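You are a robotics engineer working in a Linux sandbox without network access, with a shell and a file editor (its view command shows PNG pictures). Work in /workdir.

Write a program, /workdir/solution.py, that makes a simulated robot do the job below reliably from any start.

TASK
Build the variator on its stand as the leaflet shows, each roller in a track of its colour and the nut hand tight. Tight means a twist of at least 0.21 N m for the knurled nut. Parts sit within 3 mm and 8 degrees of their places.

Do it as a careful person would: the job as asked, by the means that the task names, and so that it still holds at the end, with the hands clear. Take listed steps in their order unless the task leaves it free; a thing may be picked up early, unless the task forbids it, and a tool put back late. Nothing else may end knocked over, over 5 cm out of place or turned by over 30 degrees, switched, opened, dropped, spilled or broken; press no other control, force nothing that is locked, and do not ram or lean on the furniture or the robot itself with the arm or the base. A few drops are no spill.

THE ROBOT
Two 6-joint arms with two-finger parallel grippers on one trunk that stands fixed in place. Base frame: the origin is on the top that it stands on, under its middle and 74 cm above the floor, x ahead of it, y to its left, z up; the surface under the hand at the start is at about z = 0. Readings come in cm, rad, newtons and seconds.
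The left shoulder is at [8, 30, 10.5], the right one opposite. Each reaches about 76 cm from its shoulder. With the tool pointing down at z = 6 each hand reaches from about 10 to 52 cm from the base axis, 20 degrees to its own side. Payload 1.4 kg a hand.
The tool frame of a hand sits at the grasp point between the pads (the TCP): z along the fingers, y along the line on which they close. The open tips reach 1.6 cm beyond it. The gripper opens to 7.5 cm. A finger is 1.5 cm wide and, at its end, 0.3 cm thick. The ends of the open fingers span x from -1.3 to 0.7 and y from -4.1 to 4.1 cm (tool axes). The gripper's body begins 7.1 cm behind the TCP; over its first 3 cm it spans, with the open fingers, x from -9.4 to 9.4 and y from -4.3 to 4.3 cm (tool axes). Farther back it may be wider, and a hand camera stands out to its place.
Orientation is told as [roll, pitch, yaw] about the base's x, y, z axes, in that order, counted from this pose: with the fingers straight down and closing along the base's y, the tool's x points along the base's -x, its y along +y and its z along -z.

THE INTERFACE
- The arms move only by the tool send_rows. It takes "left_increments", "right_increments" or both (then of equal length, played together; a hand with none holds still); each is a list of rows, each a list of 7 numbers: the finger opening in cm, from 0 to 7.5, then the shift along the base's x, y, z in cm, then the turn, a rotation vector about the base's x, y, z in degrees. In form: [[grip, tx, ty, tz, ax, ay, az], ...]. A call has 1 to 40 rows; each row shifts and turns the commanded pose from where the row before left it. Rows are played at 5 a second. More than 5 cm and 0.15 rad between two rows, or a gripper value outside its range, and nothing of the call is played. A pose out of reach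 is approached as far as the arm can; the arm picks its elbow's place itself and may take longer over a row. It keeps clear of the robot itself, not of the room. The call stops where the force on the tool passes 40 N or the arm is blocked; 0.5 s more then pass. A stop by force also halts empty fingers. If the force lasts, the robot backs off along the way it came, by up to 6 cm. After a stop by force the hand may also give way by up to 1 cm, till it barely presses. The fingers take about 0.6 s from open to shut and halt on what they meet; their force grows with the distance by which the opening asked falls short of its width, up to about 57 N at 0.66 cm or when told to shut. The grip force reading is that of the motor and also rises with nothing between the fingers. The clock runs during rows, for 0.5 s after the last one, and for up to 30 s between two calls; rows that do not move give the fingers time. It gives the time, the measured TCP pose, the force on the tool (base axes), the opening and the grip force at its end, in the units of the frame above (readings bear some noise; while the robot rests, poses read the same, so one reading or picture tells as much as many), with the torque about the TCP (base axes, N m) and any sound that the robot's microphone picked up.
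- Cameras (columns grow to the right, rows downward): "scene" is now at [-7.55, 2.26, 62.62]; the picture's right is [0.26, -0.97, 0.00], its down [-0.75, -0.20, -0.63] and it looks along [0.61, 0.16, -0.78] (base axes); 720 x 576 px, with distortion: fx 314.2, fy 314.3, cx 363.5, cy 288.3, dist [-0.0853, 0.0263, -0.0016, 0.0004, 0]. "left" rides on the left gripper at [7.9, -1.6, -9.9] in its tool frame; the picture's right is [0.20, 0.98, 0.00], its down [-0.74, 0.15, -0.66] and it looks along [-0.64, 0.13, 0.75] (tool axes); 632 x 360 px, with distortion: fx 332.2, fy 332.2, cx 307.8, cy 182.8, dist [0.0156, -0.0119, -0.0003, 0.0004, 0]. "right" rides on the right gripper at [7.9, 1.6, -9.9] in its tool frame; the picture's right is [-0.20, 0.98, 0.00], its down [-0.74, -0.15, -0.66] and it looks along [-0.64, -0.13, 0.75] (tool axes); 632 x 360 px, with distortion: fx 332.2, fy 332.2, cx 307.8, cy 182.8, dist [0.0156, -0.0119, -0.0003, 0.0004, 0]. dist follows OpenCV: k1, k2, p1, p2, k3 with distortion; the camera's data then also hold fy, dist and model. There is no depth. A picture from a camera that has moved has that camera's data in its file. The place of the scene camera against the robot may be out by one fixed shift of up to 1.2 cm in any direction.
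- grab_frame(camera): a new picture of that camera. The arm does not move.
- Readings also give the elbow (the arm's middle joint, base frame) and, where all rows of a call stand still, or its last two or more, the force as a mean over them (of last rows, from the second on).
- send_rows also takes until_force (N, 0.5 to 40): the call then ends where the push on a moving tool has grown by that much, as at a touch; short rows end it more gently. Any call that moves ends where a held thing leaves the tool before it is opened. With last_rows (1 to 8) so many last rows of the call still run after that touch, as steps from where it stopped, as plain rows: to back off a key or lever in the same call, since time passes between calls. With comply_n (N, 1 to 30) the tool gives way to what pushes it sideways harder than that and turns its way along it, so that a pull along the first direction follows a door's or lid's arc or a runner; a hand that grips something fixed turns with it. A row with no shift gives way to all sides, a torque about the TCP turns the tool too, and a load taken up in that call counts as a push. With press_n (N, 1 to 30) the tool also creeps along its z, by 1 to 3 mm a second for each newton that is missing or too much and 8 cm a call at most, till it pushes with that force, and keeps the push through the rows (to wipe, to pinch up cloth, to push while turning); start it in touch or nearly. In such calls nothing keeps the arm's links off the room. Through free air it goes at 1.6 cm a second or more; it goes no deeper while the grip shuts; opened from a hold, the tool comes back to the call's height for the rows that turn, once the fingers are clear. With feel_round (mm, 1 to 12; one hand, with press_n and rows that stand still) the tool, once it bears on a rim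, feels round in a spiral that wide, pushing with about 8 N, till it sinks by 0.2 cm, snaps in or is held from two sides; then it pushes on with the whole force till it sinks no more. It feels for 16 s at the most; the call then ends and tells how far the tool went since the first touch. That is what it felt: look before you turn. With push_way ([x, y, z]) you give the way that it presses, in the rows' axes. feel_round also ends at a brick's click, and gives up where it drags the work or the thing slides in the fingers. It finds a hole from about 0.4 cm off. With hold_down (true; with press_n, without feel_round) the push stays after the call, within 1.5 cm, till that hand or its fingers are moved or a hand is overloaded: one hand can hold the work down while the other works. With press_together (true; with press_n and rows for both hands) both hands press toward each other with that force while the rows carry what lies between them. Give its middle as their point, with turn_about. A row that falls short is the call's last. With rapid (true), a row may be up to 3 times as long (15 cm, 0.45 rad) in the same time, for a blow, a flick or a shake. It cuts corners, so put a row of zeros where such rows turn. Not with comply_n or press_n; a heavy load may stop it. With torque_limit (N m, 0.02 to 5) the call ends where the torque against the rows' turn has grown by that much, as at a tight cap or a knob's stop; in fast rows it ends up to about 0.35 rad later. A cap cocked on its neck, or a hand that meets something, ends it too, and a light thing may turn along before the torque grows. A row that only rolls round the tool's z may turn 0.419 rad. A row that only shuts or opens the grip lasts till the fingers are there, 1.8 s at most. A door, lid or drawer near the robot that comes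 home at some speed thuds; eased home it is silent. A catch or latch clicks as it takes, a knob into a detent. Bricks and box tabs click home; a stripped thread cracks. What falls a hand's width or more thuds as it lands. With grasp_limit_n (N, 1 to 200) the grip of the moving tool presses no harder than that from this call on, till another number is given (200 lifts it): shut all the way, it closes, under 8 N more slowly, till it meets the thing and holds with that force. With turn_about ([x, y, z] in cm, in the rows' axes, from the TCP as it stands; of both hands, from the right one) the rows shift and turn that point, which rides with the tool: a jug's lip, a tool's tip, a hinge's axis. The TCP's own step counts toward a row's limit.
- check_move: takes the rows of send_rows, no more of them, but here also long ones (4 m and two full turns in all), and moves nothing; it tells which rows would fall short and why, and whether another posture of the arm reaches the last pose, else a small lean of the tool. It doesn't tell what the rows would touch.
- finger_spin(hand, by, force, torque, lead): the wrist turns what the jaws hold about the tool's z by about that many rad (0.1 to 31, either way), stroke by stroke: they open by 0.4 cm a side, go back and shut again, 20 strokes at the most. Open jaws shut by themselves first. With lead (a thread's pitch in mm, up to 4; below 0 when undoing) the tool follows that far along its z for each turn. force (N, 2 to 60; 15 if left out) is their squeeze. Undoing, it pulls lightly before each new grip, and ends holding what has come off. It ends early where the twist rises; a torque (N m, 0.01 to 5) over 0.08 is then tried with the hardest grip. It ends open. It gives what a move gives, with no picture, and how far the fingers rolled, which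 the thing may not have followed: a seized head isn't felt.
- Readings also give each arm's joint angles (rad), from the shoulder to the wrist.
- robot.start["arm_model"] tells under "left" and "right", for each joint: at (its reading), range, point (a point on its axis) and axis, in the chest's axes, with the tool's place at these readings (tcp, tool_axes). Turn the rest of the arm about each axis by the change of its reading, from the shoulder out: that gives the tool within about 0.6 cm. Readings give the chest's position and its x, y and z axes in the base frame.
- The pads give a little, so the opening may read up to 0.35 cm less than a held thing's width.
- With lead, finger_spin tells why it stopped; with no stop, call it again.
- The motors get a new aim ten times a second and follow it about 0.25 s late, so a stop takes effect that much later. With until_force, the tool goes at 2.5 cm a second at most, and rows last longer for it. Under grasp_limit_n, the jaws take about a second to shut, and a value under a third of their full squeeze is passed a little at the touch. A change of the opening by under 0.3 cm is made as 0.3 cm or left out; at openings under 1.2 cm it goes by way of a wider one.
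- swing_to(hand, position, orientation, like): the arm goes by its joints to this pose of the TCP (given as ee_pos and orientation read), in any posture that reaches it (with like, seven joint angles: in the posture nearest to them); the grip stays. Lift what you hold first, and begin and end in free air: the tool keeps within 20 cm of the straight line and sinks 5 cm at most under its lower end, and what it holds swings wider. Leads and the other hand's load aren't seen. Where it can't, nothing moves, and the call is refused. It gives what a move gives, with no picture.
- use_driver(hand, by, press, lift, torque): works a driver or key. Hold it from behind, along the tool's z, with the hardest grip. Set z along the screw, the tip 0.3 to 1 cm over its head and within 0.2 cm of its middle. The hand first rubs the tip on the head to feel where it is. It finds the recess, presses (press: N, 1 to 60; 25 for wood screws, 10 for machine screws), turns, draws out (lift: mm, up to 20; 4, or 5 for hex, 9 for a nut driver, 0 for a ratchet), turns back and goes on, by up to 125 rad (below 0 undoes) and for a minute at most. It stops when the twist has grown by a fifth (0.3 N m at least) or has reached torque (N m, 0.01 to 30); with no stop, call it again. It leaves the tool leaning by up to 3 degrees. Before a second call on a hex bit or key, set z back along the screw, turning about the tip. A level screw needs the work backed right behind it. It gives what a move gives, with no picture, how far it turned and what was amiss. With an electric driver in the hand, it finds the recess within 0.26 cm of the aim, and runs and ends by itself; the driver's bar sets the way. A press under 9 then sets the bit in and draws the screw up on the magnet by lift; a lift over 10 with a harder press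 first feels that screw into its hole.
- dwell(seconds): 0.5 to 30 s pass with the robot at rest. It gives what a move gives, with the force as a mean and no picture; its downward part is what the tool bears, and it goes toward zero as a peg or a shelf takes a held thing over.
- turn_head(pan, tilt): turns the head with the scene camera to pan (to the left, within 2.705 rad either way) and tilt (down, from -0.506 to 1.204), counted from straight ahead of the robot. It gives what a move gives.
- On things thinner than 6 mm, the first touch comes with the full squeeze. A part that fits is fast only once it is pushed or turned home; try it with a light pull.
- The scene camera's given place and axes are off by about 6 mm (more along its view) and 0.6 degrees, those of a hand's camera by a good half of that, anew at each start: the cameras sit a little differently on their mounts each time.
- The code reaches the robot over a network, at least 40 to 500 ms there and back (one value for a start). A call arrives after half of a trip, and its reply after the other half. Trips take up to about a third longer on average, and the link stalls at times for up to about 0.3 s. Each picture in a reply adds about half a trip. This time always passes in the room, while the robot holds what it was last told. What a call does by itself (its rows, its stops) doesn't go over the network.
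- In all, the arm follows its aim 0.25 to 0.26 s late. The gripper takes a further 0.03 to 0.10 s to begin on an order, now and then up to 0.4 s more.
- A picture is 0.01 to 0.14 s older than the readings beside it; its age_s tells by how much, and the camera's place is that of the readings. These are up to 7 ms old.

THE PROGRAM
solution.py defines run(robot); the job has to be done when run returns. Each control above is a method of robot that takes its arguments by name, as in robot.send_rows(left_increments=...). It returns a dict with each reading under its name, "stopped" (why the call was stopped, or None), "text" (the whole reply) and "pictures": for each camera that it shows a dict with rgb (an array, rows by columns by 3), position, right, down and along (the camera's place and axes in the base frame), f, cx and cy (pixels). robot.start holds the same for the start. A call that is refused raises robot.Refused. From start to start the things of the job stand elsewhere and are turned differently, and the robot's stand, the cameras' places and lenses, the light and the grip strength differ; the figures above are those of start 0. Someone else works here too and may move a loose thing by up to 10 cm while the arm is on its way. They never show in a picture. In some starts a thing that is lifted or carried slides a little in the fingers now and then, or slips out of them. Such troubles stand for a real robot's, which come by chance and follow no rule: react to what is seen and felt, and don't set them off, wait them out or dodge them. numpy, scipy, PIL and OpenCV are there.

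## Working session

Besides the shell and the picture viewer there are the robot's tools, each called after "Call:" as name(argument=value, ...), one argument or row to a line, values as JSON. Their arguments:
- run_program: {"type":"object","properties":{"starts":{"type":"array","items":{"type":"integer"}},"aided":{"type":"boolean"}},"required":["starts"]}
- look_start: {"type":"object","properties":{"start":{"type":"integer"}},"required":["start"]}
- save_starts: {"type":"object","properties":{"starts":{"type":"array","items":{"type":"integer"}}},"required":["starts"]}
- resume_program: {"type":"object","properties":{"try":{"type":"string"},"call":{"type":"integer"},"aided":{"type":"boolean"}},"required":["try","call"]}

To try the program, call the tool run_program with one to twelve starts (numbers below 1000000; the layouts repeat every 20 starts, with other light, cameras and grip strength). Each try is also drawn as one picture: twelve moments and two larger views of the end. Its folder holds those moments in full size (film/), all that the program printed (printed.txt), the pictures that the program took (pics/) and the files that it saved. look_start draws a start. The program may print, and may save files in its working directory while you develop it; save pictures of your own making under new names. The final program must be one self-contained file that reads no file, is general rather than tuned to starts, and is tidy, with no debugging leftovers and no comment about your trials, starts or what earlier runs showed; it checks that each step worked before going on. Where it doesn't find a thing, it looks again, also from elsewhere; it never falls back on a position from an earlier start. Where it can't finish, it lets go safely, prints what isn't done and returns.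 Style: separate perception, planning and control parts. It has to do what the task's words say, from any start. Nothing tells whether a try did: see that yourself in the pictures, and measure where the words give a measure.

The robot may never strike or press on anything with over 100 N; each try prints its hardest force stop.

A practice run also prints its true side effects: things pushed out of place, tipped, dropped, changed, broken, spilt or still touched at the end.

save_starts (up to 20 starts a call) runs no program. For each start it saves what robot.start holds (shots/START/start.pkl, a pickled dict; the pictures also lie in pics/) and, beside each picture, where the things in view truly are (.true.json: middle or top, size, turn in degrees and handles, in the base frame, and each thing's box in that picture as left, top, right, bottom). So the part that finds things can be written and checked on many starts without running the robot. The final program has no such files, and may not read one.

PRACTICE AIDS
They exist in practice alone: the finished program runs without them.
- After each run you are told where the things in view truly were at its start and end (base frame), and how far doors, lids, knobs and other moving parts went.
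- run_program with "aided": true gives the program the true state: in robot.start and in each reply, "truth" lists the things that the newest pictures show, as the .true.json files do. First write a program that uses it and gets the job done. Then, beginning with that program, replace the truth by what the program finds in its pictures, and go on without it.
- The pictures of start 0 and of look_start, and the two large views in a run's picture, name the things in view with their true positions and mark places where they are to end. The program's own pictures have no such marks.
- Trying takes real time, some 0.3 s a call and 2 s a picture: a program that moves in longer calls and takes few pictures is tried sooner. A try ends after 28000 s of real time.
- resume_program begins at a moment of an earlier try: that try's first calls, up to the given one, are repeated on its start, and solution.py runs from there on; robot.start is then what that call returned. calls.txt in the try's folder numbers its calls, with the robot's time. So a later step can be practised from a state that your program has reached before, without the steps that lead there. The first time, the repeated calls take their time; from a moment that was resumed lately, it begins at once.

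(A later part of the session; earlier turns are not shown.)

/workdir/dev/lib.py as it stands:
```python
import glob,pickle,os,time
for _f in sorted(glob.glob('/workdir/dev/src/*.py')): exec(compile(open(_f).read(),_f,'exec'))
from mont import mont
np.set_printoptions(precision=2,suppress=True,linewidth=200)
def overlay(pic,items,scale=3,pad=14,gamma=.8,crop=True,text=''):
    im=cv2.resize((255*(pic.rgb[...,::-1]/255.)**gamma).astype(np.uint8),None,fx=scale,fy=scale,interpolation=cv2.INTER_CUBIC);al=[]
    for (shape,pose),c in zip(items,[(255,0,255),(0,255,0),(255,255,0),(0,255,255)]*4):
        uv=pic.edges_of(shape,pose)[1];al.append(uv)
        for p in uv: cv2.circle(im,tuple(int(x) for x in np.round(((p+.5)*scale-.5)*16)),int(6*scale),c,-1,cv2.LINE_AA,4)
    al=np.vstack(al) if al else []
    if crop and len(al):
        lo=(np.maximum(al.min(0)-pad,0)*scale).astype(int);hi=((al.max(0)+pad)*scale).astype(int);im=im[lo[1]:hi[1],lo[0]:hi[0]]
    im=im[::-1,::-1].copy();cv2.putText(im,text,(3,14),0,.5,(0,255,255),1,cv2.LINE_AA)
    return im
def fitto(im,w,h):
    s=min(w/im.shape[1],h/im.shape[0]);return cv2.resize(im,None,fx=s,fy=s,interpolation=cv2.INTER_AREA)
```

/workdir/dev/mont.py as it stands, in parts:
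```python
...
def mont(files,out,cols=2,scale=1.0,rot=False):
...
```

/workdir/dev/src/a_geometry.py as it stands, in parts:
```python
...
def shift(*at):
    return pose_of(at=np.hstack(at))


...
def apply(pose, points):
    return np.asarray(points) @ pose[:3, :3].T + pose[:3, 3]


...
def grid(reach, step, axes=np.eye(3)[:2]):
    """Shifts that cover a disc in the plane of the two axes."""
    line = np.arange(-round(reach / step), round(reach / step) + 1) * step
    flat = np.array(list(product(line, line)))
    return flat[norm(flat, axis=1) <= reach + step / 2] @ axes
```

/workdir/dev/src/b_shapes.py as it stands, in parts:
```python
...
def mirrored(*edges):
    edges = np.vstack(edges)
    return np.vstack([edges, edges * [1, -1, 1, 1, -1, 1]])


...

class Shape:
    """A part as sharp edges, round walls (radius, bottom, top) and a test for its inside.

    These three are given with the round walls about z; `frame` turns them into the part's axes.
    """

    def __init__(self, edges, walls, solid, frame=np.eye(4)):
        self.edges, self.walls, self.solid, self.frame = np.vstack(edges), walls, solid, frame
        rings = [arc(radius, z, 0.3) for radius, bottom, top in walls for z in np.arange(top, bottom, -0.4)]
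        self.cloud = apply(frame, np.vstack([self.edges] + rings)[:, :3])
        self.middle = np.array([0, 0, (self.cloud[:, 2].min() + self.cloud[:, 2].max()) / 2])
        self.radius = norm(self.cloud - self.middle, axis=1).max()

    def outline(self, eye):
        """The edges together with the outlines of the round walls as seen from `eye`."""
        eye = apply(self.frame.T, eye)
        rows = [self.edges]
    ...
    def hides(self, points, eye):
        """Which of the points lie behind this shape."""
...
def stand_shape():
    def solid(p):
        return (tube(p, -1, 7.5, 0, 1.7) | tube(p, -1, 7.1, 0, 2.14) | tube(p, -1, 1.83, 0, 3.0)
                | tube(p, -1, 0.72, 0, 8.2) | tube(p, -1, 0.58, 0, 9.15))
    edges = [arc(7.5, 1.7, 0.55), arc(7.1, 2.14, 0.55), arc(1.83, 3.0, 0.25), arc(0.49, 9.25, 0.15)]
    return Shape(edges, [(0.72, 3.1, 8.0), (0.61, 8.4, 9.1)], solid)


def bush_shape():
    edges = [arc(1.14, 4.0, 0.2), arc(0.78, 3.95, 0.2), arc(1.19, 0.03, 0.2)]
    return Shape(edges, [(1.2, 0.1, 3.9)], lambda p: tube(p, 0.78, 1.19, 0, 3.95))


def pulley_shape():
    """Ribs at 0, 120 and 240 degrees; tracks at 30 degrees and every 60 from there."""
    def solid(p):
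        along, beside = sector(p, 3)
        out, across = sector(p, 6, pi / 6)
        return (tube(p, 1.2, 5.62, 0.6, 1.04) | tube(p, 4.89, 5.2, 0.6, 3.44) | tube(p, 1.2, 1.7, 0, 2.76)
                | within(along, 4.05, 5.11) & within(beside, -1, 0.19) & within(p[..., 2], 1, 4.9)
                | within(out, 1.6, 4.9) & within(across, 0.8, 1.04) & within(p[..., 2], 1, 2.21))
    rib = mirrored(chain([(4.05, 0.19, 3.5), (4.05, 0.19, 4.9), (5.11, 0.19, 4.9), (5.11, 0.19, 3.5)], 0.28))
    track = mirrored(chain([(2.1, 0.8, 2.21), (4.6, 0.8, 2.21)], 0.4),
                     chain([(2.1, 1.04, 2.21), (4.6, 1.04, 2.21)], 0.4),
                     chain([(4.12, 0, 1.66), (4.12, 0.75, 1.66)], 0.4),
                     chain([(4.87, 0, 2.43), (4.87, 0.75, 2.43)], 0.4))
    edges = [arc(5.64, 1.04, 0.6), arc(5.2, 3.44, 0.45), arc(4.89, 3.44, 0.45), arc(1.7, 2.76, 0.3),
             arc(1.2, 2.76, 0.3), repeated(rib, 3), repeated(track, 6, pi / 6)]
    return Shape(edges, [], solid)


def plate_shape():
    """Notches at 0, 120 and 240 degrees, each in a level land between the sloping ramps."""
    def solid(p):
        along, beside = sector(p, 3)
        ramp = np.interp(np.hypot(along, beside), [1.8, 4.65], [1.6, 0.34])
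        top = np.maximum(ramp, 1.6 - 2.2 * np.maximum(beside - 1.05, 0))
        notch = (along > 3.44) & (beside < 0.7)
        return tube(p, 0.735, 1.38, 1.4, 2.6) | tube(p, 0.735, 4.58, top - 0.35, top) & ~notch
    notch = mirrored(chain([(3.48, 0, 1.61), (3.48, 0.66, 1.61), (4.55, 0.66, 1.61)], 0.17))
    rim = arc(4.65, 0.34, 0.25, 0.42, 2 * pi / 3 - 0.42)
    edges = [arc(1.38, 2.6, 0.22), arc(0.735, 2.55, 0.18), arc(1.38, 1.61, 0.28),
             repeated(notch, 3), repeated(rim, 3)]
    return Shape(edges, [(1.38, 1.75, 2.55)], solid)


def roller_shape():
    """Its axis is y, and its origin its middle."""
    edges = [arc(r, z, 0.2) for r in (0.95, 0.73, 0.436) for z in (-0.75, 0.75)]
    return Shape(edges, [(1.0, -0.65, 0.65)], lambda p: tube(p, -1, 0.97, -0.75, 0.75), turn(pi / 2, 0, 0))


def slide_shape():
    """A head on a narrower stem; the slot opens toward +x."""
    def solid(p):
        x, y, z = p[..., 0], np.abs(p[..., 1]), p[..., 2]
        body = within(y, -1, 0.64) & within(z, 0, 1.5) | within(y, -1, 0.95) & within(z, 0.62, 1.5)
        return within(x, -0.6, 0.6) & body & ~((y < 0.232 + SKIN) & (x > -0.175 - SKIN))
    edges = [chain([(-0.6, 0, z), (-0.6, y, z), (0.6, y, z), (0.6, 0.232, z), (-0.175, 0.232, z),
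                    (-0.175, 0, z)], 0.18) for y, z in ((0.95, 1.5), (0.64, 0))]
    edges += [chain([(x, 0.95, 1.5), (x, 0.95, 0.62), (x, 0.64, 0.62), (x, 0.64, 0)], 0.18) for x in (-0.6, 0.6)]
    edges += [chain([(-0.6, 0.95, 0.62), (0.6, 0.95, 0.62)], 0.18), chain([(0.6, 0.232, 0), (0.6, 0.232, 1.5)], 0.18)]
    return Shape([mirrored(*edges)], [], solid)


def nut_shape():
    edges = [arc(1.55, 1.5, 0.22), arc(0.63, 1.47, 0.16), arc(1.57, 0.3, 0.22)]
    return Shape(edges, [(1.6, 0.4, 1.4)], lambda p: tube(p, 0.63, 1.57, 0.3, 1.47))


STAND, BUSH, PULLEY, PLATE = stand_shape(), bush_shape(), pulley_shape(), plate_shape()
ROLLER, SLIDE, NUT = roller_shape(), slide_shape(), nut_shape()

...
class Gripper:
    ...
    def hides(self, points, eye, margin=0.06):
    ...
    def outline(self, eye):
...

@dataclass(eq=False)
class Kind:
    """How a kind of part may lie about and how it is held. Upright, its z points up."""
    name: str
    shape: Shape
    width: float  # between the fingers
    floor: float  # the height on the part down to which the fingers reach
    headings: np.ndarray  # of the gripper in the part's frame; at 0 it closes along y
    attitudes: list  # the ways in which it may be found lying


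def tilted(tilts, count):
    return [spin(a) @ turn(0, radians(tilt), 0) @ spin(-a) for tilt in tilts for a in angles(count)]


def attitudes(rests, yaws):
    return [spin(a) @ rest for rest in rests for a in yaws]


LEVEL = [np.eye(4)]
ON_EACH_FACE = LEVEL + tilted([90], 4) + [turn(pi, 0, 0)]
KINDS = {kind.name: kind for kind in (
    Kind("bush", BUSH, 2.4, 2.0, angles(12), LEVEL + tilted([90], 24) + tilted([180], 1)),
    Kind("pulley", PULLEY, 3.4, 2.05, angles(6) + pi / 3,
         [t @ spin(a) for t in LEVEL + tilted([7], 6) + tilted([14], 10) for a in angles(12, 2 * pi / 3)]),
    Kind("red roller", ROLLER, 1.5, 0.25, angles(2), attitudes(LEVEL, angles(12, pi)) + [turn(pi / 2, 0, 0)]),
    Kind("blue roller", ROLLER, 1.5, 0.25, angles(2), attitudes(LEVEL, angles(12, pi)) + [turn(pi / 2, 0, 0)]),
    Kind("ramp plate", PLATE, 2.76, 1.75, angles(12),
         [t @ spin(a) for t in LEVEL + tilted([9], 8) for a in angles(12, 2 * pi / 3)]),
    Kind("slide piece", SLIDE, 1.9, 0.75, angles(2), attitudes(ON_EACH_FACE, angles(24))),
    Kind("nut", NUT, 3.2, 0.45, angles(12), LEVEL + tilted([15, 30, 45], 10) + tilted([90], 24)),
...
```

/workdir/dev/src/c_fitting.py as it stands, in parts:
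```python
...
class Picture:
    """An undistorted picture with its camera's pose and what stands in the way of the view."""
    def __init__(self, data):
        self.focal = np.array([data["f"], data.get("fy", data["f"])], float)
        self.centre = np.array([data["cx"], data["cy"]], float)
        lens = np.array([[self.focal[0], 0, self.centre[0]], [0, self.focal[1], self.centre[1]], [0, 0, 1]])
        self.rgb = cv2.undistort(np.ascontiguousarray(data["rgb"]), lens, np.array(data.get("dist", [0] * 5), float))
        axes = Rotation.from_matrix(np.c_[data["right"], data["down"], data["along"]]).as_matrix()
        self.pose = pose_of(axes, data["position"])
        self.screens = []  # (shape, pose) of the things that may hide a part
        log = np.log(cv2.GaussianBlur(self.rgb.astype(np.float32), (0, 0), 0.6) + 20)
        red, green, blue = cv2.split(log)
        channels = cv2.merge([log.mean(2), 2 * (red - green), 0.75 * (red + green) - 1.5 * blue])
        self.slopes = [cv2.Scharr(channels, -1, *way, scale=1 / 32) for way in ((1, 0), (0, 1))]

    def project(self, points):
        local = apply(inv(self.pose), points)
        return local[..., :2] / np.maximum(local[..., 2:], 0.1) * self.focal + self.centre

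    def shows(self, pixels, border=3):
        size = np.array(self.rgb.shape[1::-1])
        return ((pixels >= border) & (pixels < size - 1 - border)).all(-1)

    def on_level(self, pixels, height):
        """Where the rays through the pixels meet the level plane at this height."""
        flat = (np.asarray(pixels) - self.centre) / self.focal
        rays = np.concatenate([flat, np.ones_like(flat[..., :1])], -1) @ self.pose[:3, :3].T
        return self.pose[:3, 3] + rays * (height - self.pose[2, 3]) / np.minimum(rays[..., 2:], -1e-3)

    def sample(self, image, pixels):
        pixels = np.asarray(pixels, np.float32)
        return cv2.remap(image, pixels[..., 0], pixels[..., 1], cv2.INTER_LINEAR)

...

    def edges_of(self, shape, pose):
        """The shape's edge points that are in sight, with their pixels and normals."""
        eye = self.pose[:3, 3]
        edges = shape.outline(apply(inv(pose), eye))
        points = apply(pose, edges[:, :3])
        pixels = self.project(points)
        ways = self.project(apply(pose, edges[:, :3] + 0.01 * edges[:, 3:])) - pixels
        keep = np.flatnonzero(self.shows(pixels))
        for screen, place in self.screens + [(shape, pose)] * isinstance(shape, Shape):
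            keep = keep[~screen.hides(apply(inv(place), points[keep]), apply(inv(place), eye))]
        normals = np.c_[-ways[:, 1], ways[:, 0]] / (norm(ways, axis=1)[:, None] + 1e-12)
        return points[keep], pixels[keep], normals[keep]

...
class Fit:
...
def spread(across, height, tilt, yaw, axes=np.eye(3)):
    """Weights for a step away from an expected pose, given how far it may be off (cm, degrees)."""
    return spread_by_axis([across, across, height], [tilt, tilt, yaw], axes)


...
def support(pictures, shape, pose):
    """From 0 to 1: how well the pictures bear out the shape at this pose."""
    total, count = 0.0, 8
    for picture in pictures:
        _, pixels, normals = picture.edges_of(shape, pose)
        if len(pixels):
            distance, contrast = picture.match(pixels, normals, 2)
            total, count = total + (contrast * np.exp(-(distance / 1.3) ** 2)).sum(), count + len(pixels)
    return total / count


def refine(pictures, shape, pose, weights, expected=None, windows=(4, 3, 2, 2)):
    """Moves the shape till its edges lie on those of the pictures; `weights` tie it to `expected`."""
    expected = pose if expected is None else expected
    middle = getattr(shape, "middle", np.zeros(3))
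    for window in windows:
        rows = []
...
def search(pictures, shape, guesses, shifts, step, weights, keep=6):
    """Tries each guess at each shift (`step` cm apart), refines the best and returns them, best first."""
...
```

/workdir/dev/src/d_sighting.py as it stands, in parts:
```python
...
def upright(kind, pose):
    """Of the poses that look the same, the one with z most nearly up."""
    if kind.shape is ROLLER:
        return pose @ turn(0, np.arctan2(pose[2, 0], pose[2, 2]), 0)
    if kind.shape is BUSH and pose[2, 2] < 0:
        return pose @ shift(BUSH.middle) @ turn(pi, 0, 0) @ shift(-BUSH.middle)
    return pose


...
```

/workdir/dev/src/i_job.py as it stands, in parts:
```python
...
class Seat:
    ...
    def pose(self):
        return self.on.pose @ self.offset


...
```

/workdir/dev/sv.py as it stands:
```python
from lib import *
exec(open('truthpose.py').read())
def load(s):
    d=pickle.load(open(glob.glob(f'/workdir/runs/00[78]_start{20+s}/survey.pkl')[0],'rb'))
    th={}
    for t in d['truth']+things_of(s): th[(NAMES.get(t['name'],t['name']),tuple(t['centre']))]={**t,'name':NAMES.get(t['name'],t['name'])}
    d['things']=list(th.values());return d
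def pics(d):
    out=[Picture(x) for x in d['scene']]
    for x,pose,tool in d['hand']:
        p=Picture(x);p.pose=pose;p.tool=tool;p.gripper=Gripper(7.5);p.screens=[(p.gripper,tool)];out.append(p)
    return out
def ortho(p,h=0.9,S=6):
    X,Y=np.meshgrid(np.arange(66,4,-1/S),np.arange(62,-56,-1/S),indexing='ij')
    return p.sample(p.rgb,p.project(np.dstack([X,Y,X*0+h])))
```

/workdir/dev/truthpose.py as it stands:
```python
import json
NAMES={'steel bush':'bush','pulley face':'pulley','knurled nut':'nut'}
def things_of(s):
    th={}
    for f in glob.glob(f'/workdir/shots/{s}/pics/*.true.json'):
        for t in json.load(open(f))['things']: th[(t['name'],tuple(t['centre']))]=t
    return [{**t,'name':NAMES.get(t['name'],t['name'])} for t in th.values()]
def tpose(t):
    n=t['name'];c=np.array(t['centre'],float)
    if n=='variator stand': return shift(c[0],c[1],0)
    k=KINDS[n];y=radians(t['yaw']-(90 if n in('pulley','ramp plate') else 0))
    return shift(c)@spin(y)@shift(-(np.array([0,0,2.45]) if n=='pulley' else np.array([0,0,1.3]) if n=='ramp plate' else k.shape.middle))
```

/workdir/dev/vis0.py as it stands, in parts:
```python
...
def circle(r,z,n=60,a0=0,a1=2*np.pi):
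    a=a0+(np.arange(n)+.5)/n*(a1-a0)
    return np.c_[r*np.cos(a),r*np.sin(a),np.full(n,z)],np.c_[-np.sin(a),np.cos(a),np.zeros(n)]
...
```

```bash
cd /workdir/dev; cp -r src src_v1; python - <<'E'
import re
def sub(f,a,b,n=1):
    s=open(f).read();assert s.count(a)>=1,(f,a);open(f,'w').write(s.replace(a,b) if n==0 else s.replace(a,b,n))
B='src/b_shapes.py'
sub(B,'''class Shape:
    """A part as sharp edges, round walls (radius, bottom, top) and a test for its inside.

    These three are given with the round walls about z; `frame` turns them into the part's axes.
    """

    def __init__(self, edges, walls, solid, frame=np.eye(4)):
        self.edges, self.walls, self.solid, self.frame = np.vstack(edges), walls, solid, frame
''','''@dataclass
class Colour:
    """Red against green and yellow against blue, as log ratios; lightness is counted from the mat's."""
    tint: tuple
    width: float
    darkest: float = -9.0
    lightest: float = 9.0

    def likeness(self, colours):
        off = ((colours[..., :2] - np.float32(self.tint)) ** 2).sum(-1) / self.width ** 2
        beyond = np.clip(colours[..., 2], self.darkest, self.lightest) - colours[..., 2]
        return np.exp(-off / 2 - (beyond / 0.15) ** 2)


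MAT, WOOD = Colour((-0.25, 0.03), 0.08), Colour((0.16, 0.37), 0.07)
RED, BLUE = Colour((0.85, 0.5), 0.25), Colour((-0.31, -0.7), 0.25)
BRASS, GOLD = Colour((0.12, 0.61), 0.09), Colour((0.25, 1.1), 0.22)
SLATE, STEEL = Colour((-0.04, -0.09), 0.06), Colour((0.02, 0.08), 0.1, lightest=0.4)
WHITE = Colour((0.03, 0.1), 0.1, darkest=0.35)


class Shape:
    """A part as sharp edges, round walls (radius, bottom, top) and a test for its inside.

    These three are given with the round walls about z; `frame` turns them into the part's axes.
    """

    def __init__(self, colour, edges, walls, solid, frame=np.eye(4)):
        self.colour, self.edges, self.walls, self.solid, self.frame = colour, np.vstack(edges), walls, solid, frame
''')
sub(B,'''        self.radius = norm(self.cloud - self.middle, axis=1).max()
''','''        self.radius = norm(self.cloud - self.middle, axis=1).max()
        lattice = self.middle + self.radius * np.array(list(product(np.linspace(-1, 1, 20), repeat=3)))
        flesh = apply(frame, lattice[solid(lattice)])
        self.flesh = flesh[::len(flesh) // 90 + 1]
''')
sub(B,'Shape(edges, [(0.72','Shape(SLATE, edges, [(0.72')
sub(B,'Shape(edges, [(1.2, 0.1','Shape(STEEL, edges, [(1.2, 0.1')
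sub(B,'Shape(edges, [], solid)','Shape(STEEL, edges, [], solid)')
sub(B,'Shape(edges, [(1.38','Shape(BRASS, edges, [(1.38')
sub(B,'def roller_shape():','def roller_shape(colour):')
sub(B,'Shape(edges, [(1.0, -0.65','Shape(colour, edges, [(1.0, -0.65')
sub(B,'Shape([mirrored(*edges)]','Shape(WHITE, [mirrored(*edges)]')
sub(B,'Shape(edges, [(1.6, 0.4','Shape(GOLD, edges, [(1.6, 0.4')
sub(B,'ROLLER, SLIDE, NUT = roller_shape(), slide_shape(), nut_shape()','ROLLERS = RED_ROLLER, BLUE_ROLLER = roller_shape(RED), roller_shape(BLUE)\nSLIDE, NUT = slide_shape(), nut_shape()')
sub(B,'"red roller", ROLLER','"red roller", RED_ROLLER');sub(B,'"blue roller", ROLLER','"blue roller", BLUE_ROLLER')
C='src/c_fitting.py'
sub(C,'''        self.slopes = [cv2.Scharr(channels, -1, *way, scale=1 / 32) for way in ((1, 0), (0, 1))]
''','''        self.slopes = [cv2.Scharr(channels, -1, *way, scale=1 / 32) for way in ((1, 0), (0, 1))]
        self.colours = self._colours()

    def _colours(self):
        """The tint and lightness of each pixel, balanced on the green mat."""
        red, green, blue = cv2.split(np.log(cv2.GaussianBlur(self.rgb.astype(np.float32), (0, 0), 0.6) + 8))
        colours = cv2.merge([red - green, (red + green) / 2 - blue, (red + green + blue) / 3])
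        mat = colours[(colours[..., 0] < -0.13) & (np.abs(colours[..., 1]) < 0.25) & (colours[..., 2] > 3.3)]
        if len(mat) < 1500:
            return colours - np.float32([0, 0, np.percentile(colours[..., 2], 70) - 0.4])
        return colours - np.float32(np.median(mat, 0) - [*MAT.tint, 0])
''')
sub(C,'''        keep = np.flatnonzero(self.shows(pixels))
        for screen, place in self.screens + [(shape, pose)] * isinstance(shape, Shape):
            keep = keep[~screen.hides(apply(inv(place), points[keep]), apply(inv(place), eye))]
''','''        keep = self.in_sight(points, [(shape, pose)] * isinstance(shape, Shape))
''')
sub(C,'''    def edges_of(self, shape, pose):
        """The shape's edge points that are in sight, with their pixels and normals."""
        eye = self.pose[:3, 3]
        edges = shape.outline(apply(inv(pose), eye))
''','''    def in_sight(self, points, more_screens=()):
        """The indices of the points that are in the picture and not hidden."""
        keep = np.flatnonzero(self.shows(self.project(points)))
        for screen, place in [*self.screens, *more_screens]:
            keep = keep[~screen.hides(apply(inv(place), points[keep]), apply(inv(place), self.pose[:3, 3]))]
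        return keep

    def colours_at(self, points):
        keep = self.in_sight(points)
        return self.sample(self.colours, self.project(points[keep])[None])[0] if len(keep) else np.zeros((0, 3))

    def edges_of(self, shape, pose):
        """The shape's edge points that are in sight, with their pixels and normals."""
        edges = shape.outline(apply(inv(pose), self.pose[:3, 3]))
''')
sub(C,'''            total, count = total + (contrast * np.exp(-(distance / 1.3) ** 2)).sum(), count + len(pixels)
    return total / count
''','''            total, count = total + (contrast * np.exp(-(distance / 1.3) ** 2)).sum(), count + len(pixels)
    return total / count * (colour_match(pictures, shape, pose) if isinstance(shape, Shape) else 1)


def colour_match(pictures, shape, pose):
    """From 0.3 to 1: how far the pictures have the shape's colour within its outline."""
    colours = np.vstack([picture.colours_at(apply(pose, shape.flesh)) for picture in pictures])
    return min(1.0, 0.3 + 1.4 * (shape.colour.likeness(colours).sum() + 1) / (len(colours) + 2))
''')
D='src/d_sighting.py'
sub(D,'kind.shape is ROLLER','kind.shape in ROLLERS');sub(D,'shape is ROLLER','shape in ROLLERS')
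E
cat > src/e_survey.py <<'E'


# ======================================================================================
# Perception: the table from afar
# ======================================================================================

BOARD_TOP = 0.9
BENCH = 50  # the things of this job lie no farther than this to either side of the stand


@dataclass(eq=False)
class Lead:
    """A patch in a picture that may be a loose part; `place` would be its middle."""
    kind: Kind
    place: np.ndarray
    strength: float

    @property
    def cloud(self):
        return self.kind.shape.cloud[::3] - self.kind.shape.middle + self.place


def disc(radius):
    return cv2.getStructuringElement(cv2.MORPH_ELLIPSE, (2 * round(radius * TopView.SCALE) + 1,) * 2)


class TopView:
    """A picture laid flat on a level plane, as if taken from straight above."""

    SCALE = 5  # pixels to the cm

    def __init__(self, picture, ground=BOARD_TOP):
        x, y = np.mgrid[9:62:1 / self.SCALE, -62:66:1 / self.SCALE]
        self.picture, self.ground = picture, ground
        self.points = np.dstack([x, y, 0 * x + ground])
        self.pixels = picture.project(self.points)
        self.seen = picture.shows(self.pixels)
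        self.colours = picture.sample(picture.colours, self.pixels)
        self.uprights = self._uprights()

    def likeness(self, colour):
        return np.float32(colour.likeness(self.colours) * self.seen)

    def _uprights(self):
        """The leaflets and walls: large white regions that reach the back of the table."""
        white = cv2.morphologyEx(np.uint8(self.likeness(WHITE) > 0.3), cv2.MORPH_OPEN, disc(0.8))
        mask = np.zeros_like(white)
        for contour in cv2.findContours(white, cv2.RETR_EXTERNAL, cv2.CHAIN_APPROX_SIMPLE)[0]:
            if cv2.contourArea(contour) > 30 * self.SCALE ** 2 and contour[..., 1].max() > 0.95 * len(white):
                cv2.fillConvexPoly(mask, cv2.convexHull(contour), 1)
        return mask

    def fences(self):
        """Points on the leaflets and walls, which rise from the rims of their regions and lean back."""
        rim = self.points[cv2.dilate(self.uprights, disc(0.2)) > self.uprights][::4]
        return np.vstack([rim + [0.2 * z - 0.3, 0, z] for z in np.arange(0, 26, 1.5)])

    def patches(self, colour, radius, height, count):
        """The round patches of this colour as (strength, place at this height), the clearest first."""
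        likeness = self.likeness(colour)
        inner, gap, outer = (np.float32(disc(r)) for r in (radius, 1.3 * radius, 1.3 * radius + 0.8))
        inside, near, far = (cv2.filter2D(likeness, -1, kernel) for kernel in (inner, gap, outer))
        strength = inside / inner.sum() - (far - near) / (outer.sum() - gap.sum())
        strength[(self.uprights > 0) | (strength < cv2.dilate(strength, disc(max(radius, 1.2))))] = 0
        peaks = np.argwhere(strength > 0.1)
        peaks = peaks[np.argsort(-strength[tuple(peaks.T)])][:count]
        return [(strength[i, j], self.picture.on_level(self.pixels[i, j], height)) for i, j in peaks]

    def stand(self):
        """The stand's pose, or None."""
        fits = [search([self.picture], STAND, [shift(*place[:2], 0)], grid(3, 0.25), 0.25,
                       spread(3, 0.01, 0.01, 1))[0] for _, place in self.patches(SLATE, 7.2, 2.0, 3)]
        best = max(fits, key=lambda fit: fit.score, default=Fit(None, 0.0))
        return shift(*best.pose[:2, 3], 0) if best.score > 0.25 else None

    def leads(self, kind, stand):
        """Where parts of this kind may lie, the likeliest first."""
        shape = kind.shape
        radius = 0.92 * norm(shape.cloud[:, :2], axis=1).max() if shape.radius > 1.5 else 0.9
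        found = self.patches(shape.colour, radius, self.ground + shape.middle[2] - shape.cloud[:, 2].min(), 30)
        return [Lead(kind, place, strength) for strength, place in found
                if abs(place[1] - stand[1, 3]) < BENCH and len(self.picture.in_sight(place[None]))]

    def free_spots(self):
        """Places with plain mat or plain board all round them."""
        light = cv2.GaussianBlur(self.colours[..., 2], (0, 0), 1)
        plain = cv2.morphologyEx(light, cv2.MORPH_GRADIENT, disc(0.4)) < 0.22
        spots = []
        for colour, height in ((MAT, 0.0), (WOOD, BOARD_TOP)):
            free = cv2.erode(np.uint8(plain & (self.likeness(colour) > 0.3)), disc(3.0)) > 0
            spots += [np.r_[point[:2], height] for point in self.points[::10, ::10][free[::10, ::10]]]
        return spots
E
cat > t4.py <<'E'
from sv import *
import sys
ims=[];worst={}
for s in range(20):
    d=load(s);T=d['things'];S=tpose([t for t in T if t['name']=='variator stand'][0])
    for i in (0,1,2):
        t0=time.time();p=Picture(d['scene'][i]);v=TopView(p);st=v.stand()
        if st is None: print(s,i,'NO STAND');continue
        off=st[:3,3]-S[:3,3];p.screens=[(STAND,st)];o=f'{s} {i} off {off[:2].round(1)} '
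        for k in KINDS.values():
            L=v.leads(k,st);tr=[np.array(t['centre']) for t in T if t['name']==k.name]
            rk=[]
            for c in tr:
                dd=[norm((l.place-off-c)[:2]) for l in L];j=int(np.argmin(dd)) if L else 0
                rk.append((j,round(dd[j],1),round(float(L[j].strength),2)) if L and dd[j]<3 else (99,9,0))
            f=[l.strength for l in L if min(norm((l.place-off-c)[:2]) for c in tr)>3]
            w=worst.setdefault(k.name,[]);w.append((max(r[1] for r in rk),min(r[2] for r in rk),max(f,default=0)))
            if max(r[0] for r in rk)>=len(tr) or max(r[1] for r in rk)>1.6: o+=f' | {k.name} {rk}'
        if '|' in o or norm(off)>2: print(o)
        if i==0:
            im=p.sample(p.rgb,v.pixels)[...,::-1].copy();im[v.uprights>0]//=2
            for sp in v.free_spots(): cv2.circle(im,(int((sp[1]+62)*5),int((sp[0]-9)*5)),1,(0,255,255),-1)
            ims.append(cv2.resize(im[::-1,::-1],None,fx=.6,fy=.6,interpolation=cv2.INTER_AREA))
print(time.time()-t0)
for k,w in worst.items(): w=np.array(w);print(k,'err',np.percentile(w[:,0],[50,90,100]),'true',np.percentile(w[:,1],[0,10,50]),'false',np.percentile(w[:,2],[50,90,100]))
mont(ims,'../tmp/m.png',4)
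E
python t4.py
```

```text
0 0 off [0.9 0.4]  | bush [(0, np.float64(1.8), 0.61)]
0 1 off [1.1 0.1]  | bush [(0, np.float64(1.9), 0.6)] | ramp plate [(0, np.float64(2.2), 0.31)]
0 2 off [0.6 0.7]  | bush [(0, np.float64(1.8), 0.59)] | slide piece [(0, np.float64(0.1), 0.74), (2, np.float64(0.2), 0.68), (7, np.float64(0.3), 0.46)]
1 0 off [-0.5 -0. ]  | slide piece [(3, np.float64(0.8), 0.71), (2, np.float64(0.5), 0.71), (0, np.float64(0.7), 0.79)]
1 1 off [-0.2  0.7]  | slide piece [(3, np.float64(0.7), 0.71), (2, np.float64(0.5), 0.73), (0, np.float64(0.7), 0.83)]
1 2 off [-0.7 -0.6]  | slide piece [(1, np.float64(0.7), 0.76), (3, np.float64(0.6), 0.73), (0, np.float64(0.9), 0.78)]
2 0 off [0.3 1.1]  | bush [(4, np.float64(1.2), 0.48)] | ramp plate [(0, np.float64(1.8), 0.57)] | slide piece [(0, np.float64(0.4), 0.79), (5, np.float64(0.4), 0.62), (6, np.float64(0.2), 0.57)]
2 1 off [0.7 0.7]  | bush [(3, np.float64(1.3), 0.48)] | ramp plate [(0, np.float64(2.0), 0.57)] | slide piece [(1, np.float64(0.7), 0.71), (4, np.float64(0.5), 0.62), (6, np.float64(0.2), 0.59)]
2 2 off [0.  1.2]  | bush [(1, np.float64(1.0), 0.5)] | slide piece [(0, np.float64(0.6), 0.78), (5, np.float64(0.5), 0.63), (4, np.float64(0.4), 0.63)]
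3 0 off [ 0.5 -0.2]  | bush [(0, np.float64(1.9), 0.54)] | slide piece [(0, np.float64(0.3), 0.76), (1, np.float64(0.3), 0.71), (5, np.float64(0.7), 0.6)]
3 1 off [0.5 0. ]  | bush [(1, np.float64(2.0), 0.54)] | slide piece [(0, np.float64(0.4), 0.77), (3, np.float64(0.4), 0.68), (1, np.float64(0.9), 0.71)]
3 2 off [ 0.4 -0.3]  | bush [(0, np.float64(1.7), 0.57)] | slide piece [(0, np.float64(0.3), 0.82), (1, np.float64(0.3), 0.7), (5, np.float64(0.8), 0.62)]
4 0 off [ 0.1 -0.1]  | slide piece [(1, np.float64(1.1), 0.87), (0, np.float64(0.9), 0.9), (4, np.float64(1.2), 0.68)]
4 1 off [-0.3  0.3]  | bush [(0, np.float64(1.7), 0.6)] | slide piece [(1, np.float64(0.8), 0.85), (0, np.float64(0.5), 0.9), (6, np.float64(1.0), 0.58)]
5 0 off [-0.3  0.7]  | bush [(1, np.float64(1.5), 0.52)] | slide piece [(4, np.float64(0.5), 0.62), (0, np.float64(0.3), 0.69), (2, np.float64(0.2), 0.67)]
5 1 off [0.1 0.9]  | bush [(1, np.float64(1.7), 0.53)] | slide piece [(0, np.float64(0.3), 0.75), (1, np.float64(0.2), 0.68), (4, np.float64(0.4), 0.63)]
5 2 off [-0.5  0.5]  | bush [(1, np.float64(1.3), 0.53)] | slide piece [(99, 9, 0), (1, np.float64(0.4), 0.66), (0, np.float64(0.5), 0.7)]
6 2 off [0.7 0. ]  | bush [(2, np.float64(1.2), 0.49)]
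7 0 off [-0.3  1.1]  | bush [(1, np.float64(1.9), 0.55)] | slide piece [(0, np.float64(0.8), 0.88), (7, np.float64(0.5), 0.45), (3, np.float64(0.7), 0.66)]
7 1 off [0.3 1.7]  | bush [(0, np.float64(2.1), 0.59)] | slide piece [(0, np.float64(0.9), 0.87), (2, np.float64(0.5), 0.67), (5, np.float64(0.7), 0.59)]
7 2 off [-0.8  0.5]  | bush [(1, np.float64(1.6), 0.54)] | slide piece [(0, np.float64(0.9), 0.87), (14, np.float64(0.4), 0.36), (5, np.float64(0.8), 0.58)]
8 0 off [-0.1  0.5]  | pulley [(0, np.float64(1.7), 0.65)]
8 1 off [0.5 0.5]  | bush [(2, np.float64(1.3), 0.46)] | pulley [(0, np.float64(1.7), 0.67)]
8 2 off [-0.5  0.6]  | bush [(1, np.float64(1.3), 0.44)]
9 0 off [0.2 0.1]  | bush [(0, np.float64(1.7), 0.57)] | slide piece [(0, np.float64(1.0), 0.75), (1, np.float64(0.7), 0.72), (9, np.float64(0.7), 0.56)]
9 1 off [0.1 0.5]  | bush [(0, np.float64(1.7), 0.53)] | ramp plate [(99, 9, 0)]
9 2 off [ 0.3 -0.2]  | pulley [(1, np.float64(1.1), 0.58)] | slide piece [(0, np.float64(1.3), 0.74), (1, np.float64(0.7), 0.73), (14, np.float64(0.9), 0.41)]
10 0 off [0.5 0.6]  | bush [(1, np.float64(1.4), 0.48)] | pulley [(0, np.float64(2.6), 0.66)] | slide piece [(0, np.float64(0.8), 0.76), (8, np.float64(0.7), 0.52), (4, np.float64(0.8), 0.54)]
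10 1 off [0.8 0.6]  | bush [(1, np.float64(1.5), 0.52)] | slide piece [(1, np.float64(1.0), 0.77), (0, np.float64(0.3), 0.78), (3, np.float64(0.7), 0.62)]
10 2 off [0.2 0.6]  | bush [(1, np.float64(1.4), 0.49)] | slide piece [(0, np.float64(0.8), 0.8), (15, np.float64(0.5), 0.39), (1, np.float64(0.7), 0.72)]
11 0 off [ 0.1 -0. ]  | bush [(2, np.float64(1.0), 0.5)] | slide piece [(7, np.float64(0.5), 0.47), (1, np.float64(0.0), 0.81), (0, np.float64(0.2), 0.82)]
11 1 off [ 0.3 -0. ]  | bush [(3, np.float64(1.2), 0.47)] | red roller [(0, np.float64(0.2), 0.8), (1, np.float64(0.4), 0.77), (99, 9, 0)] | slide piece [(7, np.float64(0.3), 0.51), (1, np.float64(0.1), 0.79), (0, np.float64(0.0), 0.81)]
11 2 off [ 0. -0.]  | bush [(3, np.float64(0.9), 0.5)] | slide piece [(9, np.float64(0.4), 0.53), (0, np.float64(0.2), 0.82), (1, np.float64(0.2), 0.81)]
12 0 off [ 0.4 -0.6]  | bush [(2, np.float64(1.5), 0.54)]
12 1 off [ 0.  -0.6]  | slide piece [(0, np.float64(0.6), 0.9), (1, np.float64(0.4), 0.67), (6, np.float64(0.5), 0.58)]
12 2 off [ 0.8 -0.4]  | bush [(2, np.float64(1.3), 0.5)] | slide piece [(0, np.float64(0.4), 0.83), (12, np.float64(0.4), 0.38), (1, np.float64(0.6), 0.8)]
13 0 off [-0.3 -0.8]  | bush [(4, np.float64(1.2), 0.43)] | slide piece [(11, np.float64(0.4), 0.54), (2, np.float64(0.3), 0.67), (0, np.float64(0.4), 0.75)]
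13 1 off [-0.5 -0.6]  | bush [(5, np.float64(1.3), 0.46)] | slide piece [(9, np.float64(0.4), 0.56), (1, np.float64(0.2), 0.67), (0, np.float64(0.2), 0.75)]
13 2 off [ 0.1 -0.9]  | bush [(4, np.float64(1.0), 0.45)] | slide piece [(9, np.float64(0.5), 0.53), (0, np.float64(0.5), 0.81), (1, np.float64(0.5), 0.75)]
14 1 off [0.9 0.3]  | ramp plate [(0, np.float64(1.9), 0.5)]
15 0 off [0.5 0.2]  | slide piece [(0, np.float64(0.4), 0.88), (6, np.float64(0.5), 0.59), (1, np.float64(0.5), 0.82)]
15 1 off [0.5 0.2]  | slide piece [(0, np.float64(0.2), 0.91), (5, np.float64(0.5), 0.59), (2, np.float64(0.4), 0.68)]
15 2 off [0.6 0.1]  | slide piece [(0, np.float64(0.4), 0.89), (6, np.float64(0.6), 0.6), (1, np.float64(0.4), 0.82)]
16 1 off [-0.3  1. ]  | bush [(1, np.float64(1.0), 0.5)]
16 2 off [-0.4 -0.2]  | pulley [(1, np.float64(0.1), 0.64)] | nut [(99, 9, 0)]
17 0 off [-0.3  0.7]  | slide piece [(1, np.float64(0.3), 0.79), (0, np.float64(0.4), 0.83), (5, np.float64(0.1), 0.61)]
17 1 off [0.1 0.8]  | slide piece [(1, np.float64(0.2), 0.76), (0, np.float64(0.3), 0.85), (6, np.float64(0.4), 0.56)]
17 2 off [-0.6  0.5]  | slide piece [(1, np.float64(0.1), 0.79), (0, np.float64(0.2), 0.85), (3, np.float64(0.3), 0.62)]
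18 0 off [0.3 0.5]  | bush [(1, np.float64(1.6), 0.52)] | slide piece [(0, np.float64(0.9), 0.75), (14, np.float64(0.6), 0.27), (7, np.float64(0.6), 0.51)]
18 1 off [0.5 0.7]  | bush [(0, np.float64(1.8), 0.58)] | pulley [(0, np.float64(2.8), 0.64)] | slide piece [(0, np.float64(0.8), 0.77), (1, np.float64(0.4), 0.66), (4, np.float64(0.7), 0.61)]
18 2 off [0.  0.2]  | bush [(4, np.float64(1.5), 0.44)] | slide piece [(0, np.float64(0.8), 0.79), (19, np.float64(0.6), 0.17), (7, np.float64(0.9), 0.54)]
19 0 off [ 0.3 -0.1]  | slide piece [(1, np.float64(0.5), 0.81), (7, np.float64(0.5), 0.56), (0, np.float64(0.8), 0.83)]
19 1 off [0.2 0.1]  | slide piece [(1, np.float64(0.2), 0.8), (9, np.float64(0.6), 0.52), (0, np.float64(0.6), 0.82)]
19 2 off [ 0.4 -0.3]  | bush [(1, np.float64(1.1), 0.51)] | slide piece [(1, np.float64(0.5), 0.8), (6, np.float64(0.7), 0.59), (0, np.float64(0.8), 0.84)]
1.4564177989959717
bush err [1.35 1.8  2.1 ] true [0.43 0.46 0.54] false [0.53 0.57 0.63]
pulley err [0.9 1.5 2.8] true [0.57 0.62 0.67] false [0.54 0.6  0.66]
red roller err [0.55 0.91 9.  ] true [0.   0.69 0.75] false [0.29 0.42 0.69]
blue roller err [0.5 0.9 1.2] true [0.53 0.62 0.69] false [0.39 0.55 0.65]
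ramp plate err [0.6  1.33 9.  ] true [0.   0.47 0.69] false [0.   0.   0.15]
slide piece err [0.6 1.  9. ] true [0.   0.41 0.6 ] false [0.68 0.72 0.74]
nut err [0.5  0.91 9.  ] true [0.   0.77 0.82] false [0.3  0.4  0.46]
```

```bash
cd /workdir/dev; ls; wc -l src/*; cat build.py; cat src/a_geometry.py
```

```text
base0.py
build.py
e1.py
e2.py
e3.py
f1.py
f2.py
f3.py
f4.py
f5.py
g1.py
g2.py
g3.py
g4.py
harness.py
k2.py
k3.py
k4.py
kin1.py
lib.py
models0.py
mont.py
p1.py
p2.py
p3.py
p4.py
p5.py
replay.py
src
src_v1
sv.py
t1.py
t2.py
t3.py
t4.py
truthpose.py
vis0.py
x_fric.py
x_survey.py
   85 src/a_geometry.py
  268 src/b_shapes.py
  185 src/c_fitting.py
   64 src/d_sighting.py
   92 src/e_survey.py
   93 src/f_armmodel.py
  149 src/g_planning.py
  101 src/h_arm.py
  243 src/i_job.py
 1280 total
import glob,sys,re,os
src=''.join(open(f).read() for f in sorted(glob.glob('/workdir/dev/src/*.py')))
if sys.argv[1:]==['final']:
    src=''.join(l for l in src.splitlines(True) if not l.rstrip().endswith('# DEBUG'))
else:
    res=(sys.argv[1],int(sys.argv[2])) if len(sys.argv)>2 else None
    if os.environ.get('EXTRA'): src+='\n\n'+open('/workdir/dev/'+os.environ['EXTRA']).read()
    src+=open('/workdir/dev/harness.py').read()+f'\nRESUME = {res!r}\n'
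open('/workdir/solution.py','w').write(src);compile(src,'solution.py','exec');print(len(src.splitlines()),'lines')
"""Builds the variator on its stand in the order of the leaflet.

Lengths are in cm, angles in rad. A pose is a 4 x 4 matrix. The file has five parts:
geometry, the shapes of the things, perception, planning and control; the job itself is last.
"""
from dataclasses import dataclass, field
from itertools import product

import cv2
import numpy as np
from numpy import pi, radians
from numpy.linalg import inv, norm
from scipy.optimize import least_squares
from scipy.spatial import ConvexHull
from scipy.spatial.transform import Rotation

SIDES = ("left", "right")


class Trouble(Exception):
    """A step cannot be finished."""


# ======================================================================================
# Geometry
# ======================================================================================

UP = np.array([0.0, 0.0, 1.0])


def pose_of(turn=np.eye(3), at=(0, 0, 0)):
    pose = np.eye(4)
    pose[:3, :3], pose[:3, 3] = turn, at
    return pose


def shift(*at):
    return pose_of(at=np.hstack(at))


def turn(*vector):
    return pose_of(Rotation.from_rotvec(np.hstack(vector)).as_matrix())


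def spin(angle):
    return turn(0, 0, angle)


def apply(pose, points):
    return np.asarray(points) @ pose[:3, :3].T + pose[:3, 3]


def moved(pose, step, about=(0, 0, 0)):
    """The pose shifted by step[:3] and turned by step[3:] about its own point `about`."""
    pivot = apply(pose, about)
    return shift(pivot + step[:3]) @ turn(step[3:]) @ shift(-pivot) @ pose


def step_between(start, end, about=(0, 0, 0)):
    """The step for which moved(start, step, about) is `end`."""
    rotation = Rotation.from_matrix(end[:3, :3] @ start[:3, :3].T).as_rotvec()
    return np.r_[apply(end, about) - apply(start, about), rotation]


def heading(vector):
    return np.arctan2(vector[1], vector[0])


def wrap(angle, period=2 * pi):
    return (angle + period / 2) % period - period / 2


def tilt_of(pose):
    return np.arccos(np.clip(pose[2, 2], -1, 1))


def angles(count, period=2 * pi):
    return np.arange(count) * period / count


def grid(reach, step, axes=np.eye(3)[:2]):
    """Shifts that cover a disc in the plane of the two axes."""
    line = np.arange(-round(reach / step), round(reach / step) + 1) * step
    flat = np.array(list(product(line, line)))
    return flat[norm(flat, axis=1) <= reach + step / 2] @ axes
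```

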